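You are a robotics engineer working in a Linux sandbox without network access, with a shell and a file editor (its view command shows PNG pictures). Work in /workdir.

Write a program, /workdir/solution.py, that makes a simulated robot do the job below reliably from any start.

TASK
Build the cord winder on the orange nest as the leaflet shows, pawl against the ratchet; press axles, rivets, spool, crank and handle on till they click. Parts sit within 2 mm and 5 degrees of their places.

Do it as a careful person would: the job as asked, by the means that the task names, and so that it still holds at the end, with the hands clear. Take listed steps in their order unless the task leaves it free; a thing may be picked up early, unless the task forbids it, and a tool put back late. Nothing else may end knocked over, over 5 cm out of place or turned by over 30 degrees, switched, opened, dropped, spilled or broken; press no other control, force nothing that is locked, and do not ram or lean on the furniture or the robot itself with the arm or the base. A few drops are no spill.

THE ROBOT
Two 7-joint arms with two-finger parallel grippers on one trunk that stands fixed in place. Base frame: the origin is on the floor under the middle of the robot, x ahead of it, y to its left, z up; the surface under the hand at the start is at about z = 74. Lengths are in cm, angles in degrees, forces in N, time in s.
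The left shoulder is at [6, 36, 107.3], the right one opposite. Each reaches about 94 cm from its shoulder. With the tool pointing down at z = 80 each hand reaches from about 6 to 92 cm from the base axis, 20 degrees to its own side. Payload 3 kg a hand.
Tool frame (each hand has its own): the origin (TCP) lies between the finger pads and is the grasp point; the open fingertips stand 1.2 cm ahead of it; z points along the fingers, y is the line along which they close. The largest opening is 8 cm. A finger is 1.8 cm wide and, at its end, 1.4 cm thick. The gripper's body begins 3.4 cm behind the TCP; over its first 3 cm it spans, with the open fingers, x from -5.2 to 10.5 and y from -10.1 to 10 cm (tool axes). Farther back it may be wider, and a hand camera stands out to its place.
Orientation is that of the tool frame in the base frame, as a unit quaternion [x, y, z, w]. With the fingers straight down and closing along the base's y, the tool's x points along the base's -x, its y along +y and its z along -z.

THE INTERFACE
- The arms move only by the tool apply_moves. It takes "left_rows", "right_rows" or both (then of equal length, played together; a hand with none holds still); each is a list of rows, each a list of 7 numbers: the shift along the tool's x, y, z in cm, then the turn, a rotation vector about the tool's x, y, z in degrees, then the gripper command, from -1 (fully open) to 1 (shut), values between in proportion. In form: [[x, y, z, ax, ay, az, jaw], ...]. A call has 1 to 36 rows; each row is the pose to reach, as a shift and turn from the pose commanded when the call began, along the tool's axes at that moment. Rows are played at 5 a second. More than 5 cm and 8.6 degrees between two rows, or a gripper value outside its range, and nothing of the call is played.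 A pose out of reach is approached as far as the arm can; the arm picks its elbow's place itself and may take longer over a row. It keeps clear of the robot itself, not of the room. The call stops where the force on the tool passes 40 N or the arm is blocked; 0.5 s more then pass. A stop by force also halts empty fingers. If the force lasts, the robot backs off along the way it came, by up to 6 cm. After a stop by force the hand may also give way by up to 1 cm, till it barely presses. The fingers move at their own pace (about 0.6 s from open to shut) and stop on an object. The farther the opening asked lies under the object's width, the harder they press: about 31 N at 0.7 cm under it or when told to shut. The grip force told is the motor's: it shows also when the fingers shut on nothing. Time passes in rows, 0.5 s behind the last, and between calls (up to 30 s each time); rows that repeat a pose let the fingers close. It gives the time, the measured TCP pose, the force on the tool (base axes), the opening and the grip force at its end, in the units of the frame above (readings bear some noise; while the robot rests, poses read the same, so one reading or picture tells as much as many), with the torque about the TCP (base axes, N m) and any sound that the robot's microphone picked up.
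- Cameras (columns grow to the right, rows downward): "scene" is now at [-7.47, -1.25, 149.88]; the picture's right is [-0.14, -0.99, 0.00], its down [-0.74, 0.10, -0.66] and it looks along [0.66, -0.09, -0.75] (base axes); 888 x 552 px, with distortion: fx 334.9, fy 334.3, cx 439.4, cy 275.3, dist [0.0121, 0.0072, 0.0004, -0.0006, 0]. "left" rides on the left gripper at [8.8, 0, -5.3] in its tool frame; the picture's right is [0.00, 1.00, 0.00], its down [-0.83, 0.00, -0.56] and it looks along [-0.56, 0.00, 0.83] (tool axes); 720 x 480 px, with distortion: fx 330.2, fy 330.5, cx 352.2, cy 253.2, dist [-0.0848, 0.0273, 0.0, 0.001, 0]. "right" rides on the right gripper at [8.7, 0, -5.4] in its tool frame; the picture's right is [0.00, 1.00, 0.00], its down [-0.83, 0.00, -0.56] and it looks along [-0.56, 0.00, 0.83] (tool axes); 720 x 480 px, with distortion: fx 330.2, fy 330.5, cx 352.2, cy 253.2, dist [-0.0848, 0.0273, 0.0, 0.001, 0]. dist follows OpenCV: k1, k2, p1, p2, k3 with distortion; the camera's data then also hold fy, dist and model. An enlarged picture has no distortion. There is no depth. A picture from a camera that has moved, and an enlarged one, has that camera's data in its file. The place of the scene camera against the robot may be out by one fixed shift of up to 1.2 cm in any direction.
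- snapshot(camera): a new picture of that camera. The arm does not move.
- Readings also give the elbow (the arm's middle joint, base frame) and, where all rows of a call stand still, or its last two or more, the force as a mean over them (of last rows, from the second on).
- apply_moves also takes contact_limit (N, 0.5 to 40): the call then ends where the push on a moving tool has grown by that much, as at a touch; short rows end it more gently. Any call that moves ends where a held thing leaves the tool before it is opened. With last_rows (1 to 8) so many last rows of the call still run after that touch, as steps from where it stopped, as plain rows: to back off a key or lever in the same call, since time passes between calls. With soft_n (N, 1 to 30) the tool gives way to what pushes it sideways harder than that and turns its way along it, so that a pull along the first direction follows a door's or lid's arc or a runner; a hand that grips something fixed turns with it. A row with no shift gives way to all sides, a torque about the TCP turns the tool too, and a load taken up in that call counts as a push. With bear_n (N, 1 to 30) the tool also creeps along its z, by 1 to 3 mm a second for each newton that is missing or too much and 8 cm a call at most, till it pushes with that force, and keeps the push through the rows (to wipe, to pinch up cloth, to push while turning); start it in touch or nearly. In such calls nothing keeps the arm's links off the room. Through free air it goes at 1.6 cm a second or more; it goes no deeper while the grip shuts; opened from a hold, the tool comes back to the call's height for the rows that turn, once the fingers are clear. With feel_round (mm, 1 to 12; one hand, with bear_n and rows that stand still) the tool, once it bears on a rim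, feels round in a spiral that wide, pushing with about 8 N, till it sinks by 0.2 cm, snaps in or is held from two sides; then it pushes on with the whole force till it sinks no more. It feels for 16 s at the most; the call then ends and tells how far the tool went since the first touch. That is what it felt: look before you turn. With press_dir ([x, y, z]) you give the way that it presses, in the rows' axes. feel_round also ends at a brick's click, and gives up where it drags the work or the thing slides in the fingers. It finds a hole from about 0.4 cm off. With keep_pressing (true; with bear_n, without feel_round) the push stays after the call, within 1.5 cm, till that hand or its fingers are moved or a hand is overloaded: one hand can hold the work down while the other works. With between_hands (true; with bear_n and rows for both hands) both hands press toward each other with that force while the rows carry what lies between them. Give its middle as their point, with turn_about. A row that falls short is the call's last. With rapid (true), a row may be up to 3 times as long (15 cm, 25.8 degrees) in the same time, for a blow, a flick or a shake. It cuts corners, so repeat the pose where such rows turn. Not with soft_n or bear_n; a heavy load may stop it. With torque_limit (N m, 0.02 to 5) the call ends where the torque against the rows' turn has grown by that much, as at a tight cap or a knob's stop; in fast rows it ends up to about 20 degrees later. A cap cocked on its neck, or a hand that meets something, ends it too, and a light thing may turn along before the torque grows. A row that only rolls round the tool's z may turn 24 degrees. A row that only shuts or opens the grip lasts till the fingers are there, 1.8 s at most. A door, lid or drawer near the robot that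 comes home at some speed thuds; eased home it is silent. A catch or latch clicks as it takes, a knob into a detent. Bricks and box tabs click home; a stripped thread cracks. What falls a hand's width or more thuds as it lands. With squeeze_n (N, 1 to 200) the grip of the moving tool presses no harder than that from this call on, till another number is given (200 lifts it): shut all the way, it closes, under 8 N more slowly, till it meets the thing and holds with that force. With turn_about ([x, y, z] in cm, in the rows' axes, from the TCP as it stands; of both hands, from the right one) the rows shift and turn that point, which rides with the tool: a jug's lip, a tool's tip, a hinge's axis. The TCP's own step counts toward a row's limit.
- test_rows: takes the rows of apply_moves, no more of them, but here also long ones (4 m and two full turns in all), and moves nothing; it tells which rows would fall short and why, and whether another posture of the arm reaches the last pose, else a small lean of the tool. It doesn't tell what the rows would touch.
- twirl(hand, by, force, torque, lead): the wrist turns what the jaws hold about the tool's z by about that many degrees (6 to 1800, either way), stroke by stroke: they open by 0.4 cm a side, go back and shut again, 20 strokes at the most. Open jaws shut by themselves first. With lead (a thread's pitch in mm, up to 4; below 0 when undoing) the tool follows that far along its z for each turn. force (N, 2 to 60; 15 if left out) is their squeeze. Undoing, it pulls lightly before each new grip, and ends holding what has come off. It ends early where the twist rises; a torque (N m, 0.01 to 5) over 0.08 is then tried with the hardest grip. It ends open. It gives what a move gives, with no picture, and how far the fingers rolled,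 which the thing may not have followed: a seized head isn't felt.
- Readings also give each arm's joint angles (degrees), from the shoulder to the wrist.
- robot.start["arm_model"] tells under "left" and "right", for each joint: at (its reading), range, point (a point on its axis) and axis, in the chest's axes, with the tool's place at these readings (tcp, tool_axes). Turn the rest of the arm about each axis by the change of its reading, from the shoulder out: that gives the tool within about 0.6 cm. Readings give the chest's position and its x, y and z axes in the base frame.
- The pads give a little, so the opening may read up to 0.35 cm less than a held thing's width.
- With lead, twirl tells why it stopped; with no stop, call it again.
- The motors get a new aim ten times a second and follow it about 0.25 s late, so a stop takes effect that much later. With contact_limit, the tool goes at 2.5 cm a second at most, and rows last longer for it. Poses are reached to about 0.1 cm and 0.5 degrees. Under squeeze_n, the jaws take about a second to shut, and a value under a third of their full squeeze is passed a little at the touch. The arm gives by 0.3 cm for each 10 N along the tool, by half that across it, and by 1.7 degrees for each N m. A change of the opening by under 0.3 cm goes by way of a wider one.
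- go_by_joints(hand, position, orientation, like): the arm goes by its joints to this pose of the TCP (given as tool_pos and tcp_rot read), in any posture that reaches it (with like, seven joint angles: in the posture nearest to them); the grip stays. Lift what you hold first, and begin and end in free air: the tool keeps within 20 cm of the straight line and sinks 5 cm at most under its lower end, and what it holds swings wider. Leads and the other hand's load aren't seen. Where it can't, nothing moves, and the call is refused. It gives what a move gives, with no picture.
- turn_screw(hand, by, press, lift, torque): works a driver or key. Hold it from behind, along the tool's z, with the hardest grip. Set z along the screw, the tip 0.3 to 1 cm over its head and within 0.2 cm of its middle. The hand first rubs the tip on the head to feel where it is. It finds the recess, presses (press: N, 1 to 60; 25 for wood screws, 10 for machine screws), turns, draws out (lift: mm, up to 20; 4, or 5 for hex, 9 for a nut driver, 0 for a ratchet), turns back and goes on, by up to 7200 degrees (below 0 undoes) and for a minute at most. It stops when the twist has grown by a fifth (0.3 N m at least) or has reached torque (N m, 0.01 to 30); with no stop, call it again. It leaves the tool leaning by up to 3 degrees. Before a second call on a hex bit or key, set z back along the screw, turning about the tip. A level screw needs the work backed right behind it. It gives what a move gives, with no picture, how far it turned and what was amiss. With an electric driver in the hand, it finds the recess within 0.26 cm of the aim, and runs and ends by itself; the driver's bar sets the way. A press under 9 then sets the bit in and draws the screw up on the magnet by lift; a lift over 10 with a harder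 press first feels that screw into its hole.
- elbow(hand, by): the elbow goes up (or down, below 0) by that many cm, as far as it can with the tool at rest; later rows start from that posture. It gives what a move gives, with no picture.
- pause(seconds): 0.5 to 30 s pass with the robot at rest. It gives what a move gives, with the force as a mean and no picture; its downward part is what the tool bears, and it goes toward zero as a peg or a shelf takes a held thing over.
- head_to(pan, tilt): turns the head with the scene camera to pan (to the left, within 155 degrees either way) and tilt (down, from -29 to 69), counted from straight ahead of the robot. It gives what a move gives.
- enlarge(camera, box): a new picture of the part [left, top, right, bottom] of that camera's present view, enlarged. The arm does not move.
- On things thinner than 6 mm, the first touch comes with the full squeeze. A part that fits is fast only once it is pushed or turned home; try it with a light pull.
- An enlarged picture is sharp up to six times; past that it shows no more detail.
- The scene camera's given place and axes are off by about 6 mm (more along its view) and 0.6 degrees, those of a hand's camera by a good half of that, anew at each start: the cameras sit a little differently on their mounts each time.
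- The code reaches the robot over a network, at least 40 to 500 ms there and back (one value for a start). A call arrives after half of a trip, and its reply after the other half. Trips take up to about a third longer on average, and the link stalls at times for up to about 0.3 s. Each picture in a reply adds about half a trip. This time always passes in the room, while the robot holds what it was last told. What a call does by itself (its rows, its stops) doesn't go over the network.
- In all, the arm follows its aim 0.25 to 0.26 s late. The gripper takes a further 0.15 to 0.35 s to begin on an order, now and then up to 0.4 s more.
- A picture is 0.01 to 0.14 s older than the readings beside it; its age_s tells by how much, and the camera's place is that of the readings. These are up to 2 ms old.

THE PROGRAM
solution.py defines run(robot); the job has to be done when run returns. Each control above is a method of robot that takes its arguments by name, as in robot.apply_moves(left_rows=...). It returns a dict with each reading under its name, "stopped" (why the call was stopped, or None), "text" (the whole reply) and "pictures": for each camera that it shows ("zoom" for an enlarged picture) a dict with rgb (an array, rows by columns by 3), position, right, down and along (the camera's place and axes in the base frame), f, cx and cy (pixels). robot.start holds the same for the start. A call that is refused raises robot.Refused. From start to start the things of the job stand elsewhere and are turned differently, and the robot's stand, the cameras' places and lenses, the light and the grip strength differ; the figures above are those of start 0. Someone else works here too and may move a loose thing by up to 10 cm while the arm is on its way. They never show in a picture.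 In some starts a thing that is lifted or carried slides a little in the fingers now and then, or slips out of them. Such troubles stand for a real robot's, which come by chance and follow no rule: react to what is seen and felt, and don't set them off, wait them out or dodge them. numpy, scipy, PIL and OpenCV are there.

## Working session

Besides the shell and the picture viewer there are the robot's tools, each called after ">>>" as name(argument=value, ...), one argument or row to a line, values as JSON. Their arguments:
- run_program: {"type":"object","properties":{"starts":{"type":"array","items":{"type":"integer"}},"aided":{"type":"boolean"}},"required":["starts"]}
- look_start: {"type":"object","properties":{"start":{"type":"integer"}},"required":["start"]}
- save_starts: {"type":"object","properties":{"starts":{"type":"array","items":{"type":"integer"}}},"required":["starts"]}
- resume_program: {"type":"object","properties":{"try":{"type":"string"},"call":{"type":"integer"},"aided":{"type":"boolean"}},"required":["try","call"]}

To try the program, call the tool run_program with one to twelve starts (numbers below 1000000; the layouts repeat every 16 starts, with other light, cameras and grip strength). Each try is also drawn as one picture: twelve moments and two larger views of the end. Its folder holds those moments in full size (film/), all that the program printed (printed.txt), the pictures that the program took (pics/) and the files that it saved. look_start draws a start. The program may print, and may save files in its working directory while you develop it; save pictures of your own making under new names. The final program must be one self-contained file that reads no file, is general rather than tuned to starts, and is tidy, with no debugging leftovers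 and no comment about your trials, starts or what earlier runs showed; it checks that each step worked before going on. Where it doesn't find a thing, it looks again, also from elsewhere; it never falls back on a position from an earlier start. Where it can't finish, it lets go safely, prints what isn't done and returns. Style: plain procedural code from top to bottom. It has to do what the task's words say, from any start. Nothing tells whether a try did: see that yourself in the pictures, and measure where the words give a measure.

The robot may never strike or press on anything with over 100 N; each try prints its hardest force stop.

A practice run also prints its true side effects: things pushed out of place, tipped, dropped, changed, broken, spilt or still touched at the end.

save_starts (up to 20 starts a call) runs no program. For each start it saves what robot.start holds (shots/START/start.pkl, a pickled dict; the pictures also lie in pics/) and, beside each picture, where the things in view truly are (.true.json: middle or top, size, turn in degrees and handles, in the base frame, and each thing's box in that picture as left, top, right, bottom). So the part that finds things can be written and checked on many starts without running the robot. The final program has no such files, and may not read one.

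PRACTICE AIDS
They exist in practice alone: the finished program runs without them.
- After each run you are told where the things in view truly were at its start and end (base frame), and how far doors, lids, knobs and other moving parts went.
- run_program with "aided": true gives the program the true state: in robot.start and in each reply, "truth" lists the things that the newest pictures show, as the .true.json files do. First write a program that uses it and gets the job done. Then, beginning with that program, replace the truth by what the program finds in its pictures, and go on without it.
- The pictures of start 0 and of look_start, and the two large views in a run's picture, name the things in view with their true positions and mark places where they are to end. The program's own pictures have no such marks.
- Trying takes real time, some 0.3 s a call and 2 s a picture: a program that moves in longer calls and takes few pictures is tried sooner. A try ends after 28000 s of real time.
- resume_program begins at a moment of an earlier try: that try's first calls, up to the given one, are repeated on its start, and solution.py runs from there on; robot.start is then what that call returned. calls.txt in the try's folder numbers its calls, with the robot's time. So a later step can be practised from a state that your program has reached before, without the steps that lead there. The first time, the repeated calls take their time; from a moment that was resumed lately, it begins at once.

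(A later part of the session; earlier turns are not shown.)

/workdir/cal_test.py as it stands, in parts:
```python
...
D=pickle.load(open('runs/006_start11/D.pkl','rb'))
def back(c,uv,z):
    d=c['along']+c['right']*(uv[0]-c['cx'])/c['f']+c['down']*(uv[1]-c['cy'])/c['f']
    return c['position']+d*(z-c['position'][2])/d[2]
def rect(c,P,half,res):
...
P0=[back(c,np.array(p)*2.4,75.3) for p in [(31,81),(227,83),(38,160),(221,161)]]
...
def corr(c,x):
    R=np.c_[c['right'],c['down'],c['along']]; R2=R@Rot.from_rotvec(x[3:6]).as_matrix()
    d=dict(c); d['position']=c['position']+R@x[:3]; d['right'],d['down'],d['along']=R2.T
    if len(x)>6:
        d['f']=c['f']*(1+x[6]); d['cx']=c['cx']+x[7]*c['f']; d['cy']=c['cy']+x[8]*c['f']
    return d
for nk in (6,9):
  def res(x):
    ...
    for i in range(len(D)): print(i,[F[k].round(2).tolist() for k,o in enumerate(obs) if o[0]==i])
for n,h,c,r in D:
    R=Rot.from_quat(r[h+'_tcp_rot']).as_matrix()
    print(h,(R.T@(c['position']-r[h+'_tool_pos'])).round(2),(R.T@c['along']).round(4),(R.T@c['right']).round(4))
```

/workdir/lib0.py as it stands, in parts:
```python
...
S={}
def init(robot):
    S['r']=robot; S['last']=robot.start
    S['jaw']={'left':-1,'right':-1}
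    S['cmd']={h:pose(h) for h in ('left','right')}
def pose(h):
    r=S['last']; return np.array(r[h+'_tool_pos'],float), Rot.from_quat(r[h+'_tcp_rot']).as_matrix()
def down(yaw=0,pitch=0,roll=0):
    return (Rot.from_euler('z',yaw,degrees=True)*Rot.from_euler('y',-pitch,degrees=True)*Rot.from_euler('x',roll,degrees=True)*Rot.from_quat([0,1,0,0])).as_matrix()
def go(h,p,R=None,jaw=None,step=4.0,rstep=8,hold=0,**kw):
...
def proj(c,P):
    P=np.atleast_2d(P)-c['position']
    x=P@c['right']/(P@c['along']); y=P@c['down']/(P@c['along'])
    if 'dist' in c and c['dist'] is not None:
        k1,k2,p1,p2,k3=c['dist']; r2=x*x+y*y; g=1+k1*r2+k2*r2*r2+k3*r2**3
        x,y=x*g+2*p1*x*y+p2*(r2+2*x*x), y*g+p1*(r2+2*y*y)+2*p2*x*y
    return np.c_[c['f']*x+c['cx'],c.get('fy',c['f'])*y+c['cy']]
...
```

```bash
cd /workdir; d=$(ls -d runs/*|tail -1); sed -n 23,56p $d/printed.txt | cut -c1-100; sed -i "s#^P0=.*#P0=np.array([[65.02,-17.6,75.3],[65.03,.73,75.3],[73.02,-17.6,75.3],[73.02,.73,75.3]])#; s#^for n,h,c,r in D:#for n,h,c,r in []:#" cal_test.py;  python3 cal_test.py | cut -c1-150 | tail -n +6
```

```text
(array([-0.17,  0.39,  0.31]), array([ 0.23,  0.11, -0.11]))
(0.03, 0, 0) [-0.13  0.26  0.18] [ 0.23  0.11 -0.11]
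(0.03, 0, 0) [-0.02  0.16  0.22] [ 0.23  0.11 -0.11]
(0.03, 0, 0) [-0.05  0.16  0.21] [ 0.23  0.11 -0.11]
(0.03, 0, 0) [0.01 0.14 0.22] [ 0.23  0.11 -0.11]
(0.03, 0, 0) [-0.03  0.06  0.11] [ 0.23  0.11 -0.11]
(-0.03, 0, 0) [-0.    0.06  0.11] [ 0.23  0.11 -0.11]
(-0.03, 0, 0) [ 0.01 -0.08  0.11] [ 0.23  0.11 -0.11]
(-0.03, 0, 0) [ 0.04 -0.08  0.11] [ 0.23  0.11 -0.11]
(-0.03, 0, 0) [-0.02 -0.04  0.09] [ 0.23  0.11 -0.11]
(-0.03, 0, 0) [-0.01 -0.04  0.01] [ 0.11  0.11 -0.11]
(0, 0.03, 0) [ 0.01 -0.03  0.02] [ 0.23  0.11 -0.11]
(0, 0.03, 0) [ 0.04  0.04 -0.07] [ 0.23  0.11 -0.11]
(0, 0.03, 0) [ 0.04  0.01 -0.08] [ 0.23  0.11 -0.11]
(0, 0.03, 0) [-0.06 -0.01  0.02] [ 0.23  0.11 -0.11]
(0, 0.03, 0) [-0.05 -0.04  0.02] [ 0.23  0.11 -0.11]
(0, -0.03, 0) [-0.06 -0.01  0.02] [ 0.23  0.11 -0.11]
(0, -0.03, 0) [ 0.01 -0.09  0.02] [ 0.23  0.11 -0.11]
(0, -0.03, 0) [ 0.02 -0.07 -0.08] [ 0.11  0.11 -0.11]
(0, -0.03, 0) [ 0.02 -0.04 -0.08] [ 0.23  0.11 -0.11]
(0, -0.03, 0) [-0.07  0.01 -0.06] [ 0.23  0.11 -0.11]
(0, 0, -0.03) [-0.07  0.01 -0.03] [ 0.23  0.11 -0.11]
(0, 0, -0.03) [ 0.04  0.   -0.03] [ 0.23  0.11 -0.11]
(0, 0, -0.03) [0.04 0.   0.  ] [ 0.23  0.11 -0.11]
(0, 0, -0.03) [ 0.01  0.01 -0.06] [ 0.11  0.11 -0.11]
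(0, 0, -0.03) [-0.1   0.02 -0.02] [ 0.23  0.11 -0.11]
(0, 0, 0.03) [-0.04  0.02  0.  ] [ 0.23  0.11 -0.23]
(0, 0, 0.03) [-0.05  0.03 -0.03] [ 0.23  0.11 -0.11]
(0, 0, 0.03) [-0.06 -0.07 -0.06] [ 0.23  0.11 -0.11]
(0, 0, 0.03) [-0.04  0.02  0.01] [ 0.23  0.11 -0.11]
(0, 0, 0.03) [-0.08 -0.07  0.06] [ 0.23  0.11 -0.11]
(0, 0, -2) [-0.26 -0.15  0.12] [ 0.23  0.11 -0.11]
(0, 0, 2) [-0.15 -0.07  0.06] [ 0.23  0.11 -0.11]
{'stopped': None, 'text': 'right hand would fall short: row 1 (row 1: the arm is stretched; short by
87 rms mm 0.3094530663275349
[[ 0.0442 -0.2659 -0.6221 -0.007  -0.0047  0.0011]
 [-0.0454 -0.1771 -0.2642  0.0035 -0.0038 -0.0021]]
[[ 65.    -17.631  75.261]
 [ 65.024   0.754  75.268]
 [ 72.998 -17.642  75.245]
 [ 73.03    0.749  75.247]]
[0.045911 0.041788 0.105927 0.001085 0.001364 0.002542 0.044609 0.040951
 0.103447 0.001085 0.001333 0.002573]
0 [[-0.37, -0.32], [-0.2, -0.35], [-0.28, -0.3], [-0.2, -0.29]]
1 [[-0.13, -0.02], [-0.06, 0.02], [-0.07, -0.04], [-0.09, 0.06]]
2 [[-0.29, 0.26], [-0.06, 0.23], [-0.26, 0.23], [-0.08, 0.17]]
3 [[-0.18, 0.24], [-0.36, 0.34], [-0.18, 0.1], [-0.28, 0.29]]
4 [[-0.09, 0.38], [-0.14, 0.74], [-0.19, 0.33], [-0.14, 0.62]]
5 [[0.03, 0.27], [-0.02, 0.55], [-0.06, 0.24], [-0.01, 0.51]]
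6 [[-0.26, 0.05], [-0.34, 0.09], [-0.22, -0.01], [-0.27, 0.1]]
7 [[0.27, -0.19], [0.46, -0.14], [0.29, -0.16], [0.4, -0.19]]
8 [[0.17, -0.28], [0.13, -0.34], [0.16, -0.31], [0.12, -0.37]]
9 [[0.64, -0.58], [0.66, -0.47], [0.57, -0.56], [0.56, -0.52]]
10 [[-0.02, -0.19], [0.26, -0.05], [0.02, -0.11], [0.16, -0.02]]
11 [[0.3, -0.18], [0.06, -0.17], [0.23, -0.12], [0.08, -0.08]]
12 [[0.33, 0.12], [0.26, 0.15], [0.29, 0.21], [0.29, 0.25]]
13 [[0.41, 0.04], [0.41, -0.05], [0.32, 0.21], [0.39, 0.1]]
14 [[0.18, -0.37], [0.32, -0.59], [0.23, -0.27], [0.37, -0.51]]
15 [[-0.21, -0.32], [-0.12, -0.75], [-0.07, -0.43], [0.03, -0.85]]
16 [[-0.03, -0.17], [0.06, -0.32], [0.02, -0.22], [0.05, -0.34]]
17 [[0.14, 0.06], [-0.04, 0.06], [0.1, 0.09], [0.02, 0.06]]
18 [[-0.12, 0.31], [-0.42, 0.38], [-0.14, 0.24], [-0.41, 0.4]]
19 [[-0.49, 0.21], [-0.65, 0.16], [-0.32, 0.13], [-0.52, 0.22]]
20 [[-0.63, 0.65], [-0.7, 0.54], [-0.5, 0.51]]
21 [[0.17, 0.1], [0.05, 0.13], [0.12, 0.18], [0.07, 0.24]]
87 rms mm 0.27653372725624015
[[ 2.620e-02 -2.500e-01 -6.260e-01 -2.050e-02 -7.500e-03 -6.000e-04
   1.540e-02 -3.800e-03  1.480e-02]
 [-8.660e-02 -2.016e-01 -3.510e-01  2.900e-03  1.170e-02 -3.800e-03
   1.890e-02  1.500e-02 -2.000e-04]]
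[[ 65.084 -17.496  75.236]
 [ 65.063   0.619  75.251]
 [ 72.952 -17.484  75.229]
 [ 72.959   0.627  75.223]]
[0.043512 0.039116 0.135072 0.006244 0.003808 0.002464 0.0084   0.003444
 0.006608 0.042168 0.038108 0.127596 0.005516 0.003724 0.002492 0.00812
 0.003416 0.005908]
```

```bash
cd /workdir; cat > cal_test2.py <<'E'
exec(open('cal_test.py').read().split('for nk in (6,9)')[0].replace('print(','(lambda *a,**k:0)('))
AM=pickle.load(open('shots/11/start.pkl','rb'))['arm_model']
def chain(h,q):
    m=AM[h]; R=np.eye(3); t=np.zeros(3); out=[]
    for i in range(7):
        a=np.array(m['axis'][i]); a/=np.linalg.norm(a); p=np.array(m['point'][i])
        out.append((R@a,R@p+t+[0,0,107.29]))
        Ri=Rot.from_rotvec(a*np.radians(q[i]-m['at'][i])).as_matrix()
        t=R@(p-Ri@p)+t; R=R@Ri
    return out,R@m['tcp']+t+[0,0,107.29]
CH=[chain(h,r[h+'_joint angles']) for n,h,c,r in D]
for (n,h,c,r),(o,t) in zip(D,CH): print(h,(t-r[h+'_tool_pos']).round(2),r[h+'_joint angles'])
def res(x,pr):
    o=[]
    for i,j,u in obs:
        h=int(D[i][1]=='left'); c=corr(D[i][2],x[h*13:h*13+6]); P=x[26+3*j:29+3*j]
        dq=x[h*13+6:h*13+13]
        Pp=P-sum(q*np.cross(a,P-p) for q,(a,p) in zip(dq,CH[i][0]))
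        o.append((proj(c,Pp)[0]-u)*np.linalg.norm(P-c['position'])/c['f']*10)
    return np.r_[np.ravel(o),x[6:13]*pr,x[19:26]*pr]
for pr in (30,5):
    s=least_squares(res,np.r_[np.zeros(26),np.ravel(P0)],args=(pr,))
    print('rms',np.sqrt(np.mean(s.fun[:-14]**2))); print(s.x[:26].reshape(2,13).round(4)); print(s.x[26:].reshape(4,3).round(3))
E
python3 cal_test2.py
```

```text
right [ 0.01 -0.05 -0.06] [16.5, 20.1, 11.1, 111.0, -5.0, 49.4, 30.2]
right [ 0.01 -0.   -0.04] [14.8, 29.3, 11.5, 93.4, -1.4, 66.8, 26.0]
right [-0.01  0.06 -0.03] [26.6, 9.5, 3.0, 136.6, -33.0, 19.2, 59.4]
right [ 0.02 -0.02  0.03] [25.3, 27.1, 5.5, 99.4, -3.1, 53.8, 77.0]
right [-0.01 -0.   -0.05] [31.9, 38.4, -2.2, 78.4, 1.4, 63.1, 119.4]
right [-0.03 -0.02 -0.06] [22.2, 27.8, 2.6, 89.8, 15.0, 57.2, 107.0]
right [-0.03  0.03 -0.02] [18.3, 23.8, 9.7, 93.9, 4.9, 68.2, 55.3]
right [ 0.   -0.02  0.03] [6.7, 20.0, 15.2, 111.8, -7.0, 48.9, -19.3]
right [-0.05  0.03 -0.01] [-1.3, 26.0, 20.1, 100.7, -10.9, 55.1, -66.9]
right [ 0.05 -0.05  0.03] [10.0, 28.9, 17.2, 86.5, -22.8, 73.8, -56.2]
right [ 0.02 -0.04  0.03] [14.3, 29.2, 11.0, 100.2, -6.1, 56.3, 7.7]
left [ 0.03  0.06 -0.01] [28.4, 36.3, 13.2, 85.7, -9.1, 59.1, 43.9]
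left [0.09 0.06 0.02] [27.1, 48.2, 14.2, 62.4, -4.8, 78.3, 38.7]
left [ 0.05  0.01 -0.01] [40.9, 22.8, 3.8, 114.8, -30.7, 31.5, 69.2]
left [-0.01 -0.02 -0.05] [18.1, 33.4, 19.4, 91.4, -12.7, 57.2, -3.7]
left [ 0.01 -0.03 -0.02] [10.5, 39.6, 25.3, 80.4, -17.7, 64.0, -51.4]
left [0.03 0.01 0.01] [26.5, 52.2, 19.3, 47.1, -26.7, 92.4, -48.7]
left [-0.04 -0.03 -0.04] [24.3, 39.3, 16.8, 69.2, -9.2, 83.2, 10.4]
left [-0.01 -0.06  0.01] [38.5, 46.8, 4.2, 66.4, -3.1, 66.9, 87.4]
left [0.02 0.04 0.02] [40.7, 69.0, -0.3, 25.2, 0.5, 85.9, 113.5]
left [ 0.03 -0.01  0.05] [31.1, 46.7, 5.6, 59.0, 10.7, 70.0, 104.7]
left [-0.01 -0.05 -0.03] [27.9, 46.4, 11.5, 72.5, -5.6, 65.6, 41.6]
rms 0.11693109780759543
[[ 8.730e-02 -2.331e-01 -6.754e-01 -6.000e-03 -5.500e-03  2.900e-03
  -1.500e-03  1.000e-04  2.200e-03 -1.100e-03 -4.000e-04  1.000e-03
  -1.500e-03]
 [-4.540e-02 -2.371e-01 -3.901e-01  1.300e-03 -4.300e-03 -1.600e-03
  -1.300e-03  2.000e-04 -8.000e-04  4.000e-04  3.000e-04  0.000e+00
  -1.500e-03]]
[[ 65.021 -17.555  75.268]
 [ 65.044   0.876  75.293]
 [ 73.04  -17.567  75.254]
 [ 73.063   0.869  75.276]]
rms 0.11240128626871113
[[ 4.423e-01 -2.183e-01 -6.874e-01 -6.000e-03 -2.690e-02  3.390e-02
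  -1.600e-03  2.000e-04  2.200e-03 -1.300e-03 -3.000e-04  9.000e-04
  -3.890e-02]
 [-3.852e-01 -2.305e-01 -3.886e-01  1.100e-03  1.700e-02 -3.290e-02
  -1.300e-03 -2.000e-04 -8.000e-04  7.000e-04  2.000e-04  0.000e+00
  -3.970e-02]]
[[ 65.021 -17.553  75.273]
 [ 65.053   0.873  75.3  ]
 [ 73.038 -17.568  75.26 ]
 [ 73.07    0.863  75.284]]
```

```bash
cd /workdir
cat > solution.py <<'E'
import sys,time; sys.path.insert(0,'/workdir')
from lib0 import *
def run(robot):
    init(robot); t0=time.time()
    h='right'
    f=open('log.txt','w')
    def P(*a): print(*a,file=f,flush=True)
    def err(T=None): 
        p,R=pose(h); return ' '.join('%3d'%x for x in np.round((p-(S['cmd'][h][0] if T is None else T))*100))
    go('left',[45,40,110])
    go(h,[60,-10,90],down()); o=[err()]
    for k in range(8): S['last']=robot.pause(seconds=1); o.append(err())
    P('pause',' |'.join(o))
    go(h,[50,-30,100],down());go(h,[60,-10,90],down()); o=[err()]
    for k in range(8): go(h,S['cmd'][h][0],hold=2); o.append(err())
    P('zero rows',' |'.join(o))
    for st in (4,2,1,0.3):
        o=[]
        for k in range(3):
            go(h,[55+5*k,-30+15*k,95],down());go(h,[60,-10,95],down(),step=st); o.append(err())
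            go(h,[60,-10,90],down(),step=st); o.append(err())
        P('step',st,' |'.join(o))
    for trial in range(5):
        go(h,[50+5*trial,-30+10*trial,100],down()); T=np.array([62.,-5,85]); go(h,T,down()); o=[err(T)]
        for k in range(6):
            go(h,S['cmd'][h][0]+T-pose(h)[0]); o.append(err(T))
        P('loop',' |'.join(o)); o=[err()]
        for k in range(8):
            T=T-[0,0,.2]; go(h,S['cmd'][h][0]-[0,0,.2],step=0.1); o.append(err(T))
        P('  desc',' |'.join(o))
    for trial in range(3):
        go(h,[50+5*trial,-30+10*trial,100],down()); T=np.array([62.,-5,85]); go(h,T,down()); o=[err(T)]
        for k in range(8):
            T=T-[0,0,.5]; go(h,T,step=0.25,contact_limit=5); o.append(err(T))
        P('  desc contact',' |'.join(o))
    for amp in (0.1,0.3,0.6):
      o=[]
      for trial in range(4):
        go(h,[50+5*trial,-30+10*trial,100],down()); T=np.array([62.,-5,85]); go(h,T,down()); o.append(err(T))
        rows=[[a*amp*s,a*amp*s,a*amp*s*0.5,0,0,0,-1] for a,s in zip([1,.85,.7,.55,.4,.25,.1,0],[1,-1]*4)]
        S['last']=robot.apply_moves(right_rows=rows); o.append('>'+err(T))
      P('dither',amp,' |'.join(o))
E
```

```text
(no output)
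```

>>> run_program(
  starts=[11],
  aided=true,
)

```text
start 11: the program ran to its end; ended at 316 s after 204 calls; force stops 0; side effects: none; picture: runs/007_start11/film.png
truly, at the start (base frame, cm): white gear case middle [85.6, -0.4, 75.7], turned -75.0 degrees; clear gear cover middle [85.0, -18.9, 75.3], turned -101.0 degrees; blue drive gear middle [67.2, -45.2, 75.8], turned -163.0 degrees; green idler gear middle [66.4, -29.3, 75.8], turned -161.0 degrees; yellow ratchet gear middle [73.2, -33.7, 77.0], turned 36.0 degrees; long black pawl middle [84.1, 25.3, 74.7], turned 49.0 degrees; brass spacer middle [88.4, 15.3, 74.4], turned -68.0 degrees; brass spacer middle [56.4, 18.2, 74.4], turned 24.0 degrees; steel axle middle [76.3, -5.0, 74.4], turned -69.0 degrees; steel axle middle [53.5, -1.7, 75.7], turned 127.0 degrees; steel axle middle [61.8, -1.2, 74.4], turned 109.0 degrees; steel axle middle [53.9, 22.2, 75.7], turned -41.0 degrees; black push rivet middle [70.2, 25.5, 74.9], turned 128.0 degrees; black push rivet middle [61.6, -6.9, 74.9], turned 118.0 degrees; black push rivet middle [72.9, -19.9, 74.9], turned -78.0 degrees; black push rivet middle [59.2, 9.9, 74.9], turned 179.0 degrees
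truly, at the end (base frame, cm): white gear case middle [85.6, -0.4, 75.7], turned -75.0 degrees; clear gear cover middle [85.0, -18.9, 75.3], turned -101.0 degrees; blue drive gear middle [67.2, -45.2, 75.8], turned -163.0 degrees; green idler gear middle [66.4, -29.3, 75.8], turned -161.0 degrees; yellow ratchet gear middle [73.2, -33.7, 77.0], turned 36.0 degrees; long black pawl middle [84.1, 25.3, 74.7], turned 49.0 degrees; brass spacer middle [88.4, 15.3, 74.4], turned -68.0 degrees; brass spacer middle [56.4, 18.2, 74.4], turned 24.0 degrees; steel axle middle [76.3, -5.0, 74.4], turned -69.0 degrees; steel axle middle [53.5, -1.7, 75.7], turned 127.0 degrees; steel axle middle [61.8, -1.2, 74.4], turned 109.0 degrees; steel axle middle [53.9, 22.2, 75.7], turned -41.0 degrees; black push rivet middle [70.2, 25.5, 74.9], turned 128.0 degrees; black push rivet middle [61.6, -6.9, 74.9], turned 118.0 degrees; black push rivet middle [72.9, -19.9, 74.9], turned -78.0 degrees; black push rivet middle [59.2, 9.9, 74.9], turned 179.0 degrees
```

```bash
cd /workdir; d=$(ls -d runs/*|tail -1); cat $d/log.txt
```

```text
pause   7  40   2 |  7  36  -1 |  7  36  -1 |  7  36  -1 |  7  36  -1 |  7  36  -1 |  7  36  -1 |  7  36  -1 |  7  36  -1
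zero rows -17  -1 -39 |-18  -2 -42 |-18  -2 -41 |-18  -2 -41 |-18  -2 -41 |-18  -2 -41 |-18  -2 -41 |-18  -2 -41 |-18  -2 -41
step 4  -8  19   5 |  5   7   6 | -6   3  13 | -3   1   1 |-24  11   7 | 13  10  -3
step 2  -7  -9 -17 | -5  -9   7 |  7   9   6 | 22   5  21 | 14   2  24 |  9  18   9
step 1  12   9  -9 | -3   0  -7 | -3   9   0 |-12   7  10 | -5   5   8 |  8 -10   5
step 0.3   8  -5 -11 | -1   3  13 |  6   4  10 |  2  -4   6 |  0  -6   5 | -3  -4   7
loop   9 -36   1 | -5  11 -13 | -8   1   4 |  4   9   3 | -4   0  10 | -4   1  11 | -4   2 -19
  desc -12 -12  -3 |  9  11  -8 |  9   8 -18 | 12  12 -20 | 20  20  -9 |  8  17  -7 | 15  10 -10 |  6  15  -8 |  5   6   0
loop   1  20   2 |  3  -1   4 | -8  -9  -7 | 12   6   0 | -1  -3  10 | -8  -1  -2 |  0 -15   0
  desc  -1  -3   7 |  0 -11   3 |  1  -5   2 | -1 -13  -6 | -3 -18 -12 | -3  -6  -6 | -4  -6  -3 |  8  -9   6 | -5  -8   6
loop  -8  20  -3 |  1  -5  -3 | -3  -9   4 |  1  -3   6 |  0  -4   4 |  0  -4   5 |  2   5  -5
  desc  -7   0   8 | 10   3  -8 | 15   7 -18 | 15   8  -6 |  1  -1 -11 |  8   0 -14 |  9  13 -14 | 20  10 -17 | 19   0  -3
loop   1   3   6 |  0   4   5 | -1  -8  -2 |  3   5  -4 | -1  -5  -4 |  2   5   9 | -1  -6  -4
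  desc   3  -2   6 |  0  -7  -6 |  0  -4  -6 |-12 -16  -9 | -3  -6   2 | -1  -7  -2 | -9 -10 -14 | -8 -10  -8 |  0 -10   0
loop  16 -25  21 |  2   7  -5 | -9   7  -6 | -8   7  -6 |  7  -6  10 | -9   9 -11 |  1  -2   2
  desc   0  -3   5 |  3   6  -3 |  2   7  -3 |  2   7  -5 |  2  -5   6 | -2  -3   6 |  7  -3  11 |  6  -8  -7 |  4  -6   5
  desc contact  -6  -9 -29 |  2  -6 -10 |  1   0  -5 |  0   1   1 |  0   1   4 | -4   0   3 | -5   1   5 | -1  -3   3 | -1  -3  -6
  desc contact -30 -20  12 |-13 -12  -1 |-12 -13   9 | -5  -4   1 |-12  -4  -2 | -3  -7   2 | -3  -7   4 | -5  -9   6 | -2  -4   4
  desc contact   1   4  18 |-11   2   5 |  4  -2  -1 |  1   2   9 |  8   0   9 |  8   0  12 |  7  -2  10 | -2   3   5 |  0  -6  13
dither 0.1  11   4   5 |>  3   1  -1 |  0   2   3 |> -5  -3   7 |-22 -26  -3 |> -6  -1   6 |-38 -15   0 |>  1   3  -2
dither 0.3 -22  -9  -6 |> -3   1   3 |  9  -3  15 |>  0   3   3 | 22 -20 -27 |>  0   8  -6 | 11 -12 -17 |> -1   0   1
dither 0.6  13  20   4 |>  2  12  -5 |-23   3  24 |>  3  -2  -6 | 15  12  13 |>  2   5   3 |  5  20  15 |> -8   0   4
```

```bash
cd /workdir; cat > t.py <<'E'
import pickle,numpy as np
from lib0 import *
np.set_printoptions(suppress=True,linewidth=150)
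D=pickle.load(open('runs/006_start11/D.pkl','rb'))
for n,h,c,r in D:
    Rc=np.c_[c['right'],c['down'],c['along']]; R=Rot.from_quat(r[h+'_tcp_rot']).as_matrix()
    print(h,(Rc.T@(r[h+'_tool_pos']-c['position'])).round(3),Rot.from_matrix(R.T@Rc).as_euler('xyz',degrees=True).round(2))
for s in range(8):
    r=pickle.load(open(f'shots/{s}/start.pkl','rb'))
    for h in ('left','right'):
        c=r['pictures'][h];Rc=np.c_[c['right'],c['down'],c['along']]; R=Rot.from_quat(r[h+'_tcp_rot']).as_matrix()
        print(s,h,(R.T@(c['position']-r[h+'_tool_pos'])).round(3),Rot.from_matrix(R.T@Rc).as_euler('xyz',degrees=True).round(2),c['f'],(np.array(r['arm_model'][h]['tcp'])+r['chest position']-r[h+'_tool_pos']).round(2), r['chest position'],r['chest axes'][0])
E
python3 t.py
```

```text
right [-0.078  4.128  9.195] [-34.17   0.02  89.96]
right [-0.05   4.135  9.193] [-34.18   0.06  89.97]
right [-0.058  4.173  9.181] [-34.14   0.03  89.99]
right [-0.082  4.198  9.221] [-34.13   0.02  90.  ]
right [-0.051  4.245  9.284] [-34.21  -0.02  89.98]
right [-0.045  4.241  9.244] [-34.1   -0.03  90.02]
right [-0.086  4.171  9.221] [-34.12  -0.09  90.06]
right [0.012 4.124 9.197] [-34.15   0.07  90.07]
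right [0.022 4.122 9.227] [-34.27   0.1   90.01]
right [0.073 4.121 9.184] [-34.14   0.08  89.93]
right [-0.027  4.132  9.184] [-34.19   0.01  89.94]
left [0.01  4.131 9.297] [-34.18   0.01  90.06]
left [0.037 4.137 9.284] [-34.16   0.02  89.96]
left [0.055 4.18  9.288] [-34.23  -0.02  89.92]
left [0.026 4.128 9.269] [-34.24  -0.03  90.08]
left [0.005 4.124 9.257] [-34.14  -0.04  90.05]
left [-0.023  4.117  9.288] [-34.21  -0.03  90.04]
left [0.001 4.151 9.298] [-34.25  -0.    89.98]
left [0.007 4.156 9.304] [-34.25   0.08  90.05]
left [-0.008  4.149  9.326] [-34.16   0.1   90.02]
left [-0.012  4.177  9.29 ] [-34.15   0.03  89.97]
left [0.038 4.186 9.274] [-34.2   -0.    89.95]
0 left [ 8.85  0.03 -5.26] [-34.26  -0.05  89.98] 330.2 [-0.01 -0.01 -0.01] [-0.01, 0.01, 107.29] [1.0, 0.0004, 0.0]
0 right [ 8.66 -0.12 -5.27] [-34.26  -0.04  89.99] 330.2 [-0.02  0.    0.01] [-0.01, 0.01, 107.29] [1.0, 0.0004, 0.0]
1 left [ 8.64 -0.02 -5.35] [-34.24  -0.09  90.11] 330.2 [-0.02 -0.01  0.  ] [0.0, -0.01, 107.3] [1.0, 0.0, 0.0]
1 right [ 8.69  0.09 -5.26] [-34.22  -0.09  90.1 ] 330.2 [ 0.01 -0.02  0.  ] [0.0, -0.01, 107.3] [1.0, 0.0, 0.0]
2 left [ 8.65 -0.03 -5.34] [-34.09  -0.04  89.97] 330.2 [ 0.   -0.01  0.  ] [-0.01, 0.02, 107.3] [1.0, 0.0004, 0.0]
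2 right [ 8.72  0.05 -5.3 ] [-34.1   -0.05  89.98] 330.2 [-0.04 -0.01  0.01] [-0.01, 0.02, 107.3] [1.0, 0.0004, 0.0]
3 left [ 8.68  0.03 -5.34] [-34.21  -0.04  89.87] 330.2 [ 0.01 -0.04 -0.01] [0.0, -0.02, 107.3] [1.0, 0.0004, 0.0]
3 right [ 8.7  -0.12 -5.24] [-34.18  -0.05  89.89] 330.2 [-0.02 -0.05 -0.01] [0.0, -0.02, 107.3] [1.0, 0.0004, 0.0]
4 left [ 8.65   0.003 -5.36 ] [-34.2   -0.01  89.9 ] 330.2 [0.   0.01 0.  ] [0.0, 0.01, 107.29] [1.0, 0.0, 0.0]
4 right [ 8.72  0.02 -5.27] [-34.22  -0.    89.96] 330.2 [-0.01  0.01  0.  ] [0.0, 0.01, 107.29] [1.0, 0.0, 0.0]
5 left [ 8.68   0.007 -5.36 ] [-34.2    0.02  90.05] 330.2 [ 0.03 -0.02  0.01] [0.02, -0.0, 107.3] [1.0, 0.0004, 0.0]
5 right [ 8.67 -0.11 -5.27] [-34.23   0.03  89.95] 330.2 [ 0.03 -0.04 -0.01] [0.02, -0.0, 107.3] [1.0, 0.0004, 0.0]
6 left [ 8.62 -0.01 -5.35] [-34.21  -0.05  89.92] 330.2 [0.   0.01 0.02] [-0.01, 0.01, 107.31] [1.0, 0.0004, 0.0]
6 right [ 8.67  0.14 -5.25] [-34.22  -0.06  89.93] 330.2 [-0.02  0.    0.02] [-0.01, 0.01, 107.31] [1.0, 0.0004, 0.0]
7 left [ 8.65 -0.04 -5.36] [-34.31  -0.04  89.93] 330.2 [ 0.   -0.02  0.02] [-0.01, -0.01, 107.31] [1.0, 0.0, 0.0]
7 right [ 8.59  0.02 -5.19] [-34.33  -0.04  89.94] 330.2 [-0.01 -0.02 -0.01] [-0.01, -0.01, 107.31] [1.0, 0.0, 0.0]
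```

```bash
cd /workdir; cat > cal_test3.py <<'E'
exec(open('cal_test2.py').read().split('for (n,h,c,r),(o,t)')[0])
np.set_printoptions(suppress=True,linewidth=150)
def res(x,pr,al):
    o=[]
    for i,j,u in obs:
        n,hh,c,r=D[i]; c=dict(c); Rc=np.c_[c['right'],c['down'],c['along']]
        p2=r[hh+'_tool_pos']-Rc@[0,4.15,9.25]; c['position']=c['position']*(1-al)+al*p2
        h=int(hh=='left'); c=corr(c,x[h*13:h*13+6]); P=x[26+3*j:29+3*j]
        dq=x[h*13+6:h*13+13]
        Pp=P-sum(q*np.cross(a,P-p) for q,(a,p) in zip(dq,CH[i][0]))
        o.append((proj(c,Pp)[0]-u)*np.linalg.norm(P-c['position'])/c['f']*10)
    return np.r_[np.ravel(o),x[6:13]*pr,x[19:26]*pr]
for al in (-1,0,0.5,1):
  for pr in (30,3e4):
    s=least_squares(res,np.r_[np.zeros(26),np.ravel(P0)],args=(pr,al))
    print(al,pr,'rms',np.sqrt(np.mean(s.fun[:-14]**2)).round(3),s.x[:6].round(3),s.x[13:19].round(3))
for (n,h,c,r) in D:
    Rc=np.c_[c['right'],c['down'],c['along']]
    print(h,r[h+'_tool_pos'],c['position'],(r[h+'_tool_pos']-Rc@[0,4.15,9.25]-c['position']).round(2))
E
python3 cal_test3.py
```

```text
-1 30 rms 0.233 [ 0.121 -0.201 -0.694 -0.006 -0.007  0.004] [-0.042 -0.225 -0.386  0.002 -0.004 -0.001]
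-1 30000.0 rms 0.613 [ 0.037 -0.304 -0.588 -0.008 -0.005  0.003] [ 0.025 -0.084 -0.174  0.007 -0.005 -0.001]
0 30 rms 0.117 [ 0.087 -0.233 -0.675 -0.006 -0.006  0.003] [-0.045 -0.237 -0.39   0.001 -0.004 -0.002]
0 30000.0 rms 0.302 [ 0.045 -0.264 -0.624 -0.007 -0.005  0.001] [-0.045 -0.18  -0.266  0.003 -0.004 -0.002]
0.5 30 rms 0.079 [ 0.074 -0.25  -0.665 -0.006 -0.005  0.002] [-0.047 -0.244 -0.391  0.001 -0.004 -0.002]
0.5 30000.0 rms 0.162 [ 0.049 -0.244 -0.642 -0.006 -0.004  0.   ] [-0.08  -0.229 -0.311  0.002 -0.003 -0.003]
1 30 rms 0.085 [ 0.062 -0.268 -0.655 -0.006 -0.005  0.002] [-0.048 -0.251 -0.393  0.001 -0.005 -0.002]
1 30000.0 rms 0.11 [ 0.052 -0.224 -0.659 -0.005 -0.004 -0.001] [-0.115 -0.278 -0.356  0.    -0.003 -0.003]
right [61.0, -8.04, 94.76] [ 52.42  -7.97 100.05] [-0.05 -0.08  0.03]
right [64.47, -8.08, 95.76] [ 56.93  -8.04 102.45] [-0.04 -0.05  0.05]
right [53.55, -8.02, 91.95] [43.66 -7.94 93.92] [-0.04 -0.06  0.06]
right [63.27, -2.74, 94.8] [ 57.22   3.44 100.08] [-0.04 -0.08  0.05]
right [69.02, 0.73, 96.37] [ 69.03   9.46 101.66] [-0.05 -0.1   0.03]
right [68.99, -3.57, 101.64] [ 69.07   3.47 108.98] [-0.04 -0.08  0.04]
right [62.88, -4.84, 101.35] [ 56.36  -0.98 108.06] [-0.04 -0.08  0.04]
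right [63.36, -14.01, 94.57] [ 57.27 -20.07  99.84] [-0.05 -0.03  0.03]
right [68.94, -17.56, 96.33] [ 68.96 -26.14 101.67] [-0.02 -0.04  0.  ]
right [68.96, -13.0, 101.67] [ 69.02 -19.9  109.  ] [-0.07 -0.05  0.05]
right [64.79, -9.74, 91.85] [ 57.2  -12.49  97.87] [-0.04 -0.04  0.05]
left [61.27, -8.52, 94.54] [52.63 -8.54 99.91] [ 0.01  0.01 -0.05]
left [64.61, -8.49, 95.68] [ 57.02  -8.53 102.44] [ 0.    0.04 -0.04]
left [53.12, -8.38, 92.1] [43.14 -8.46 94.13] [0.05 0.06 0.  ]
left [63.27, -2.7, 94.82] [ 57.15   3.39 100.15] [ 0.01  0.02 -0.03]
left [68.94, 0.74, 96.36] [ 68.93   9.34 101.72] [ 0.01  0.02 -0.02]
left [69.13, -3.76, 101.94] [ 69.13   3.18 109.36] [-0.02  0.02 -0.05]
left [62.93, -4.94, 101.39] [ 56.37  -1.18 108.21] [ 0.02 -0.01 -0.04]
left [63.17, -14.06, 94.73] [ 57.05 -20.17 100.12] [ 0.02  0.03 -0.04]
left [66.76, -16.27, 95.59] [ 64.22 -24.55 100.99] [ 0.02  0.04 -0.06]
left [68.14, -11.69, 101.17] [ 66.11 -18.4  108.56] [ 0.02  0.03 -0.03]
left [65.09, -7.74, 91.23] [56.93 -8.2  97.29] [ 0.04  0.04 -0.  ]
```

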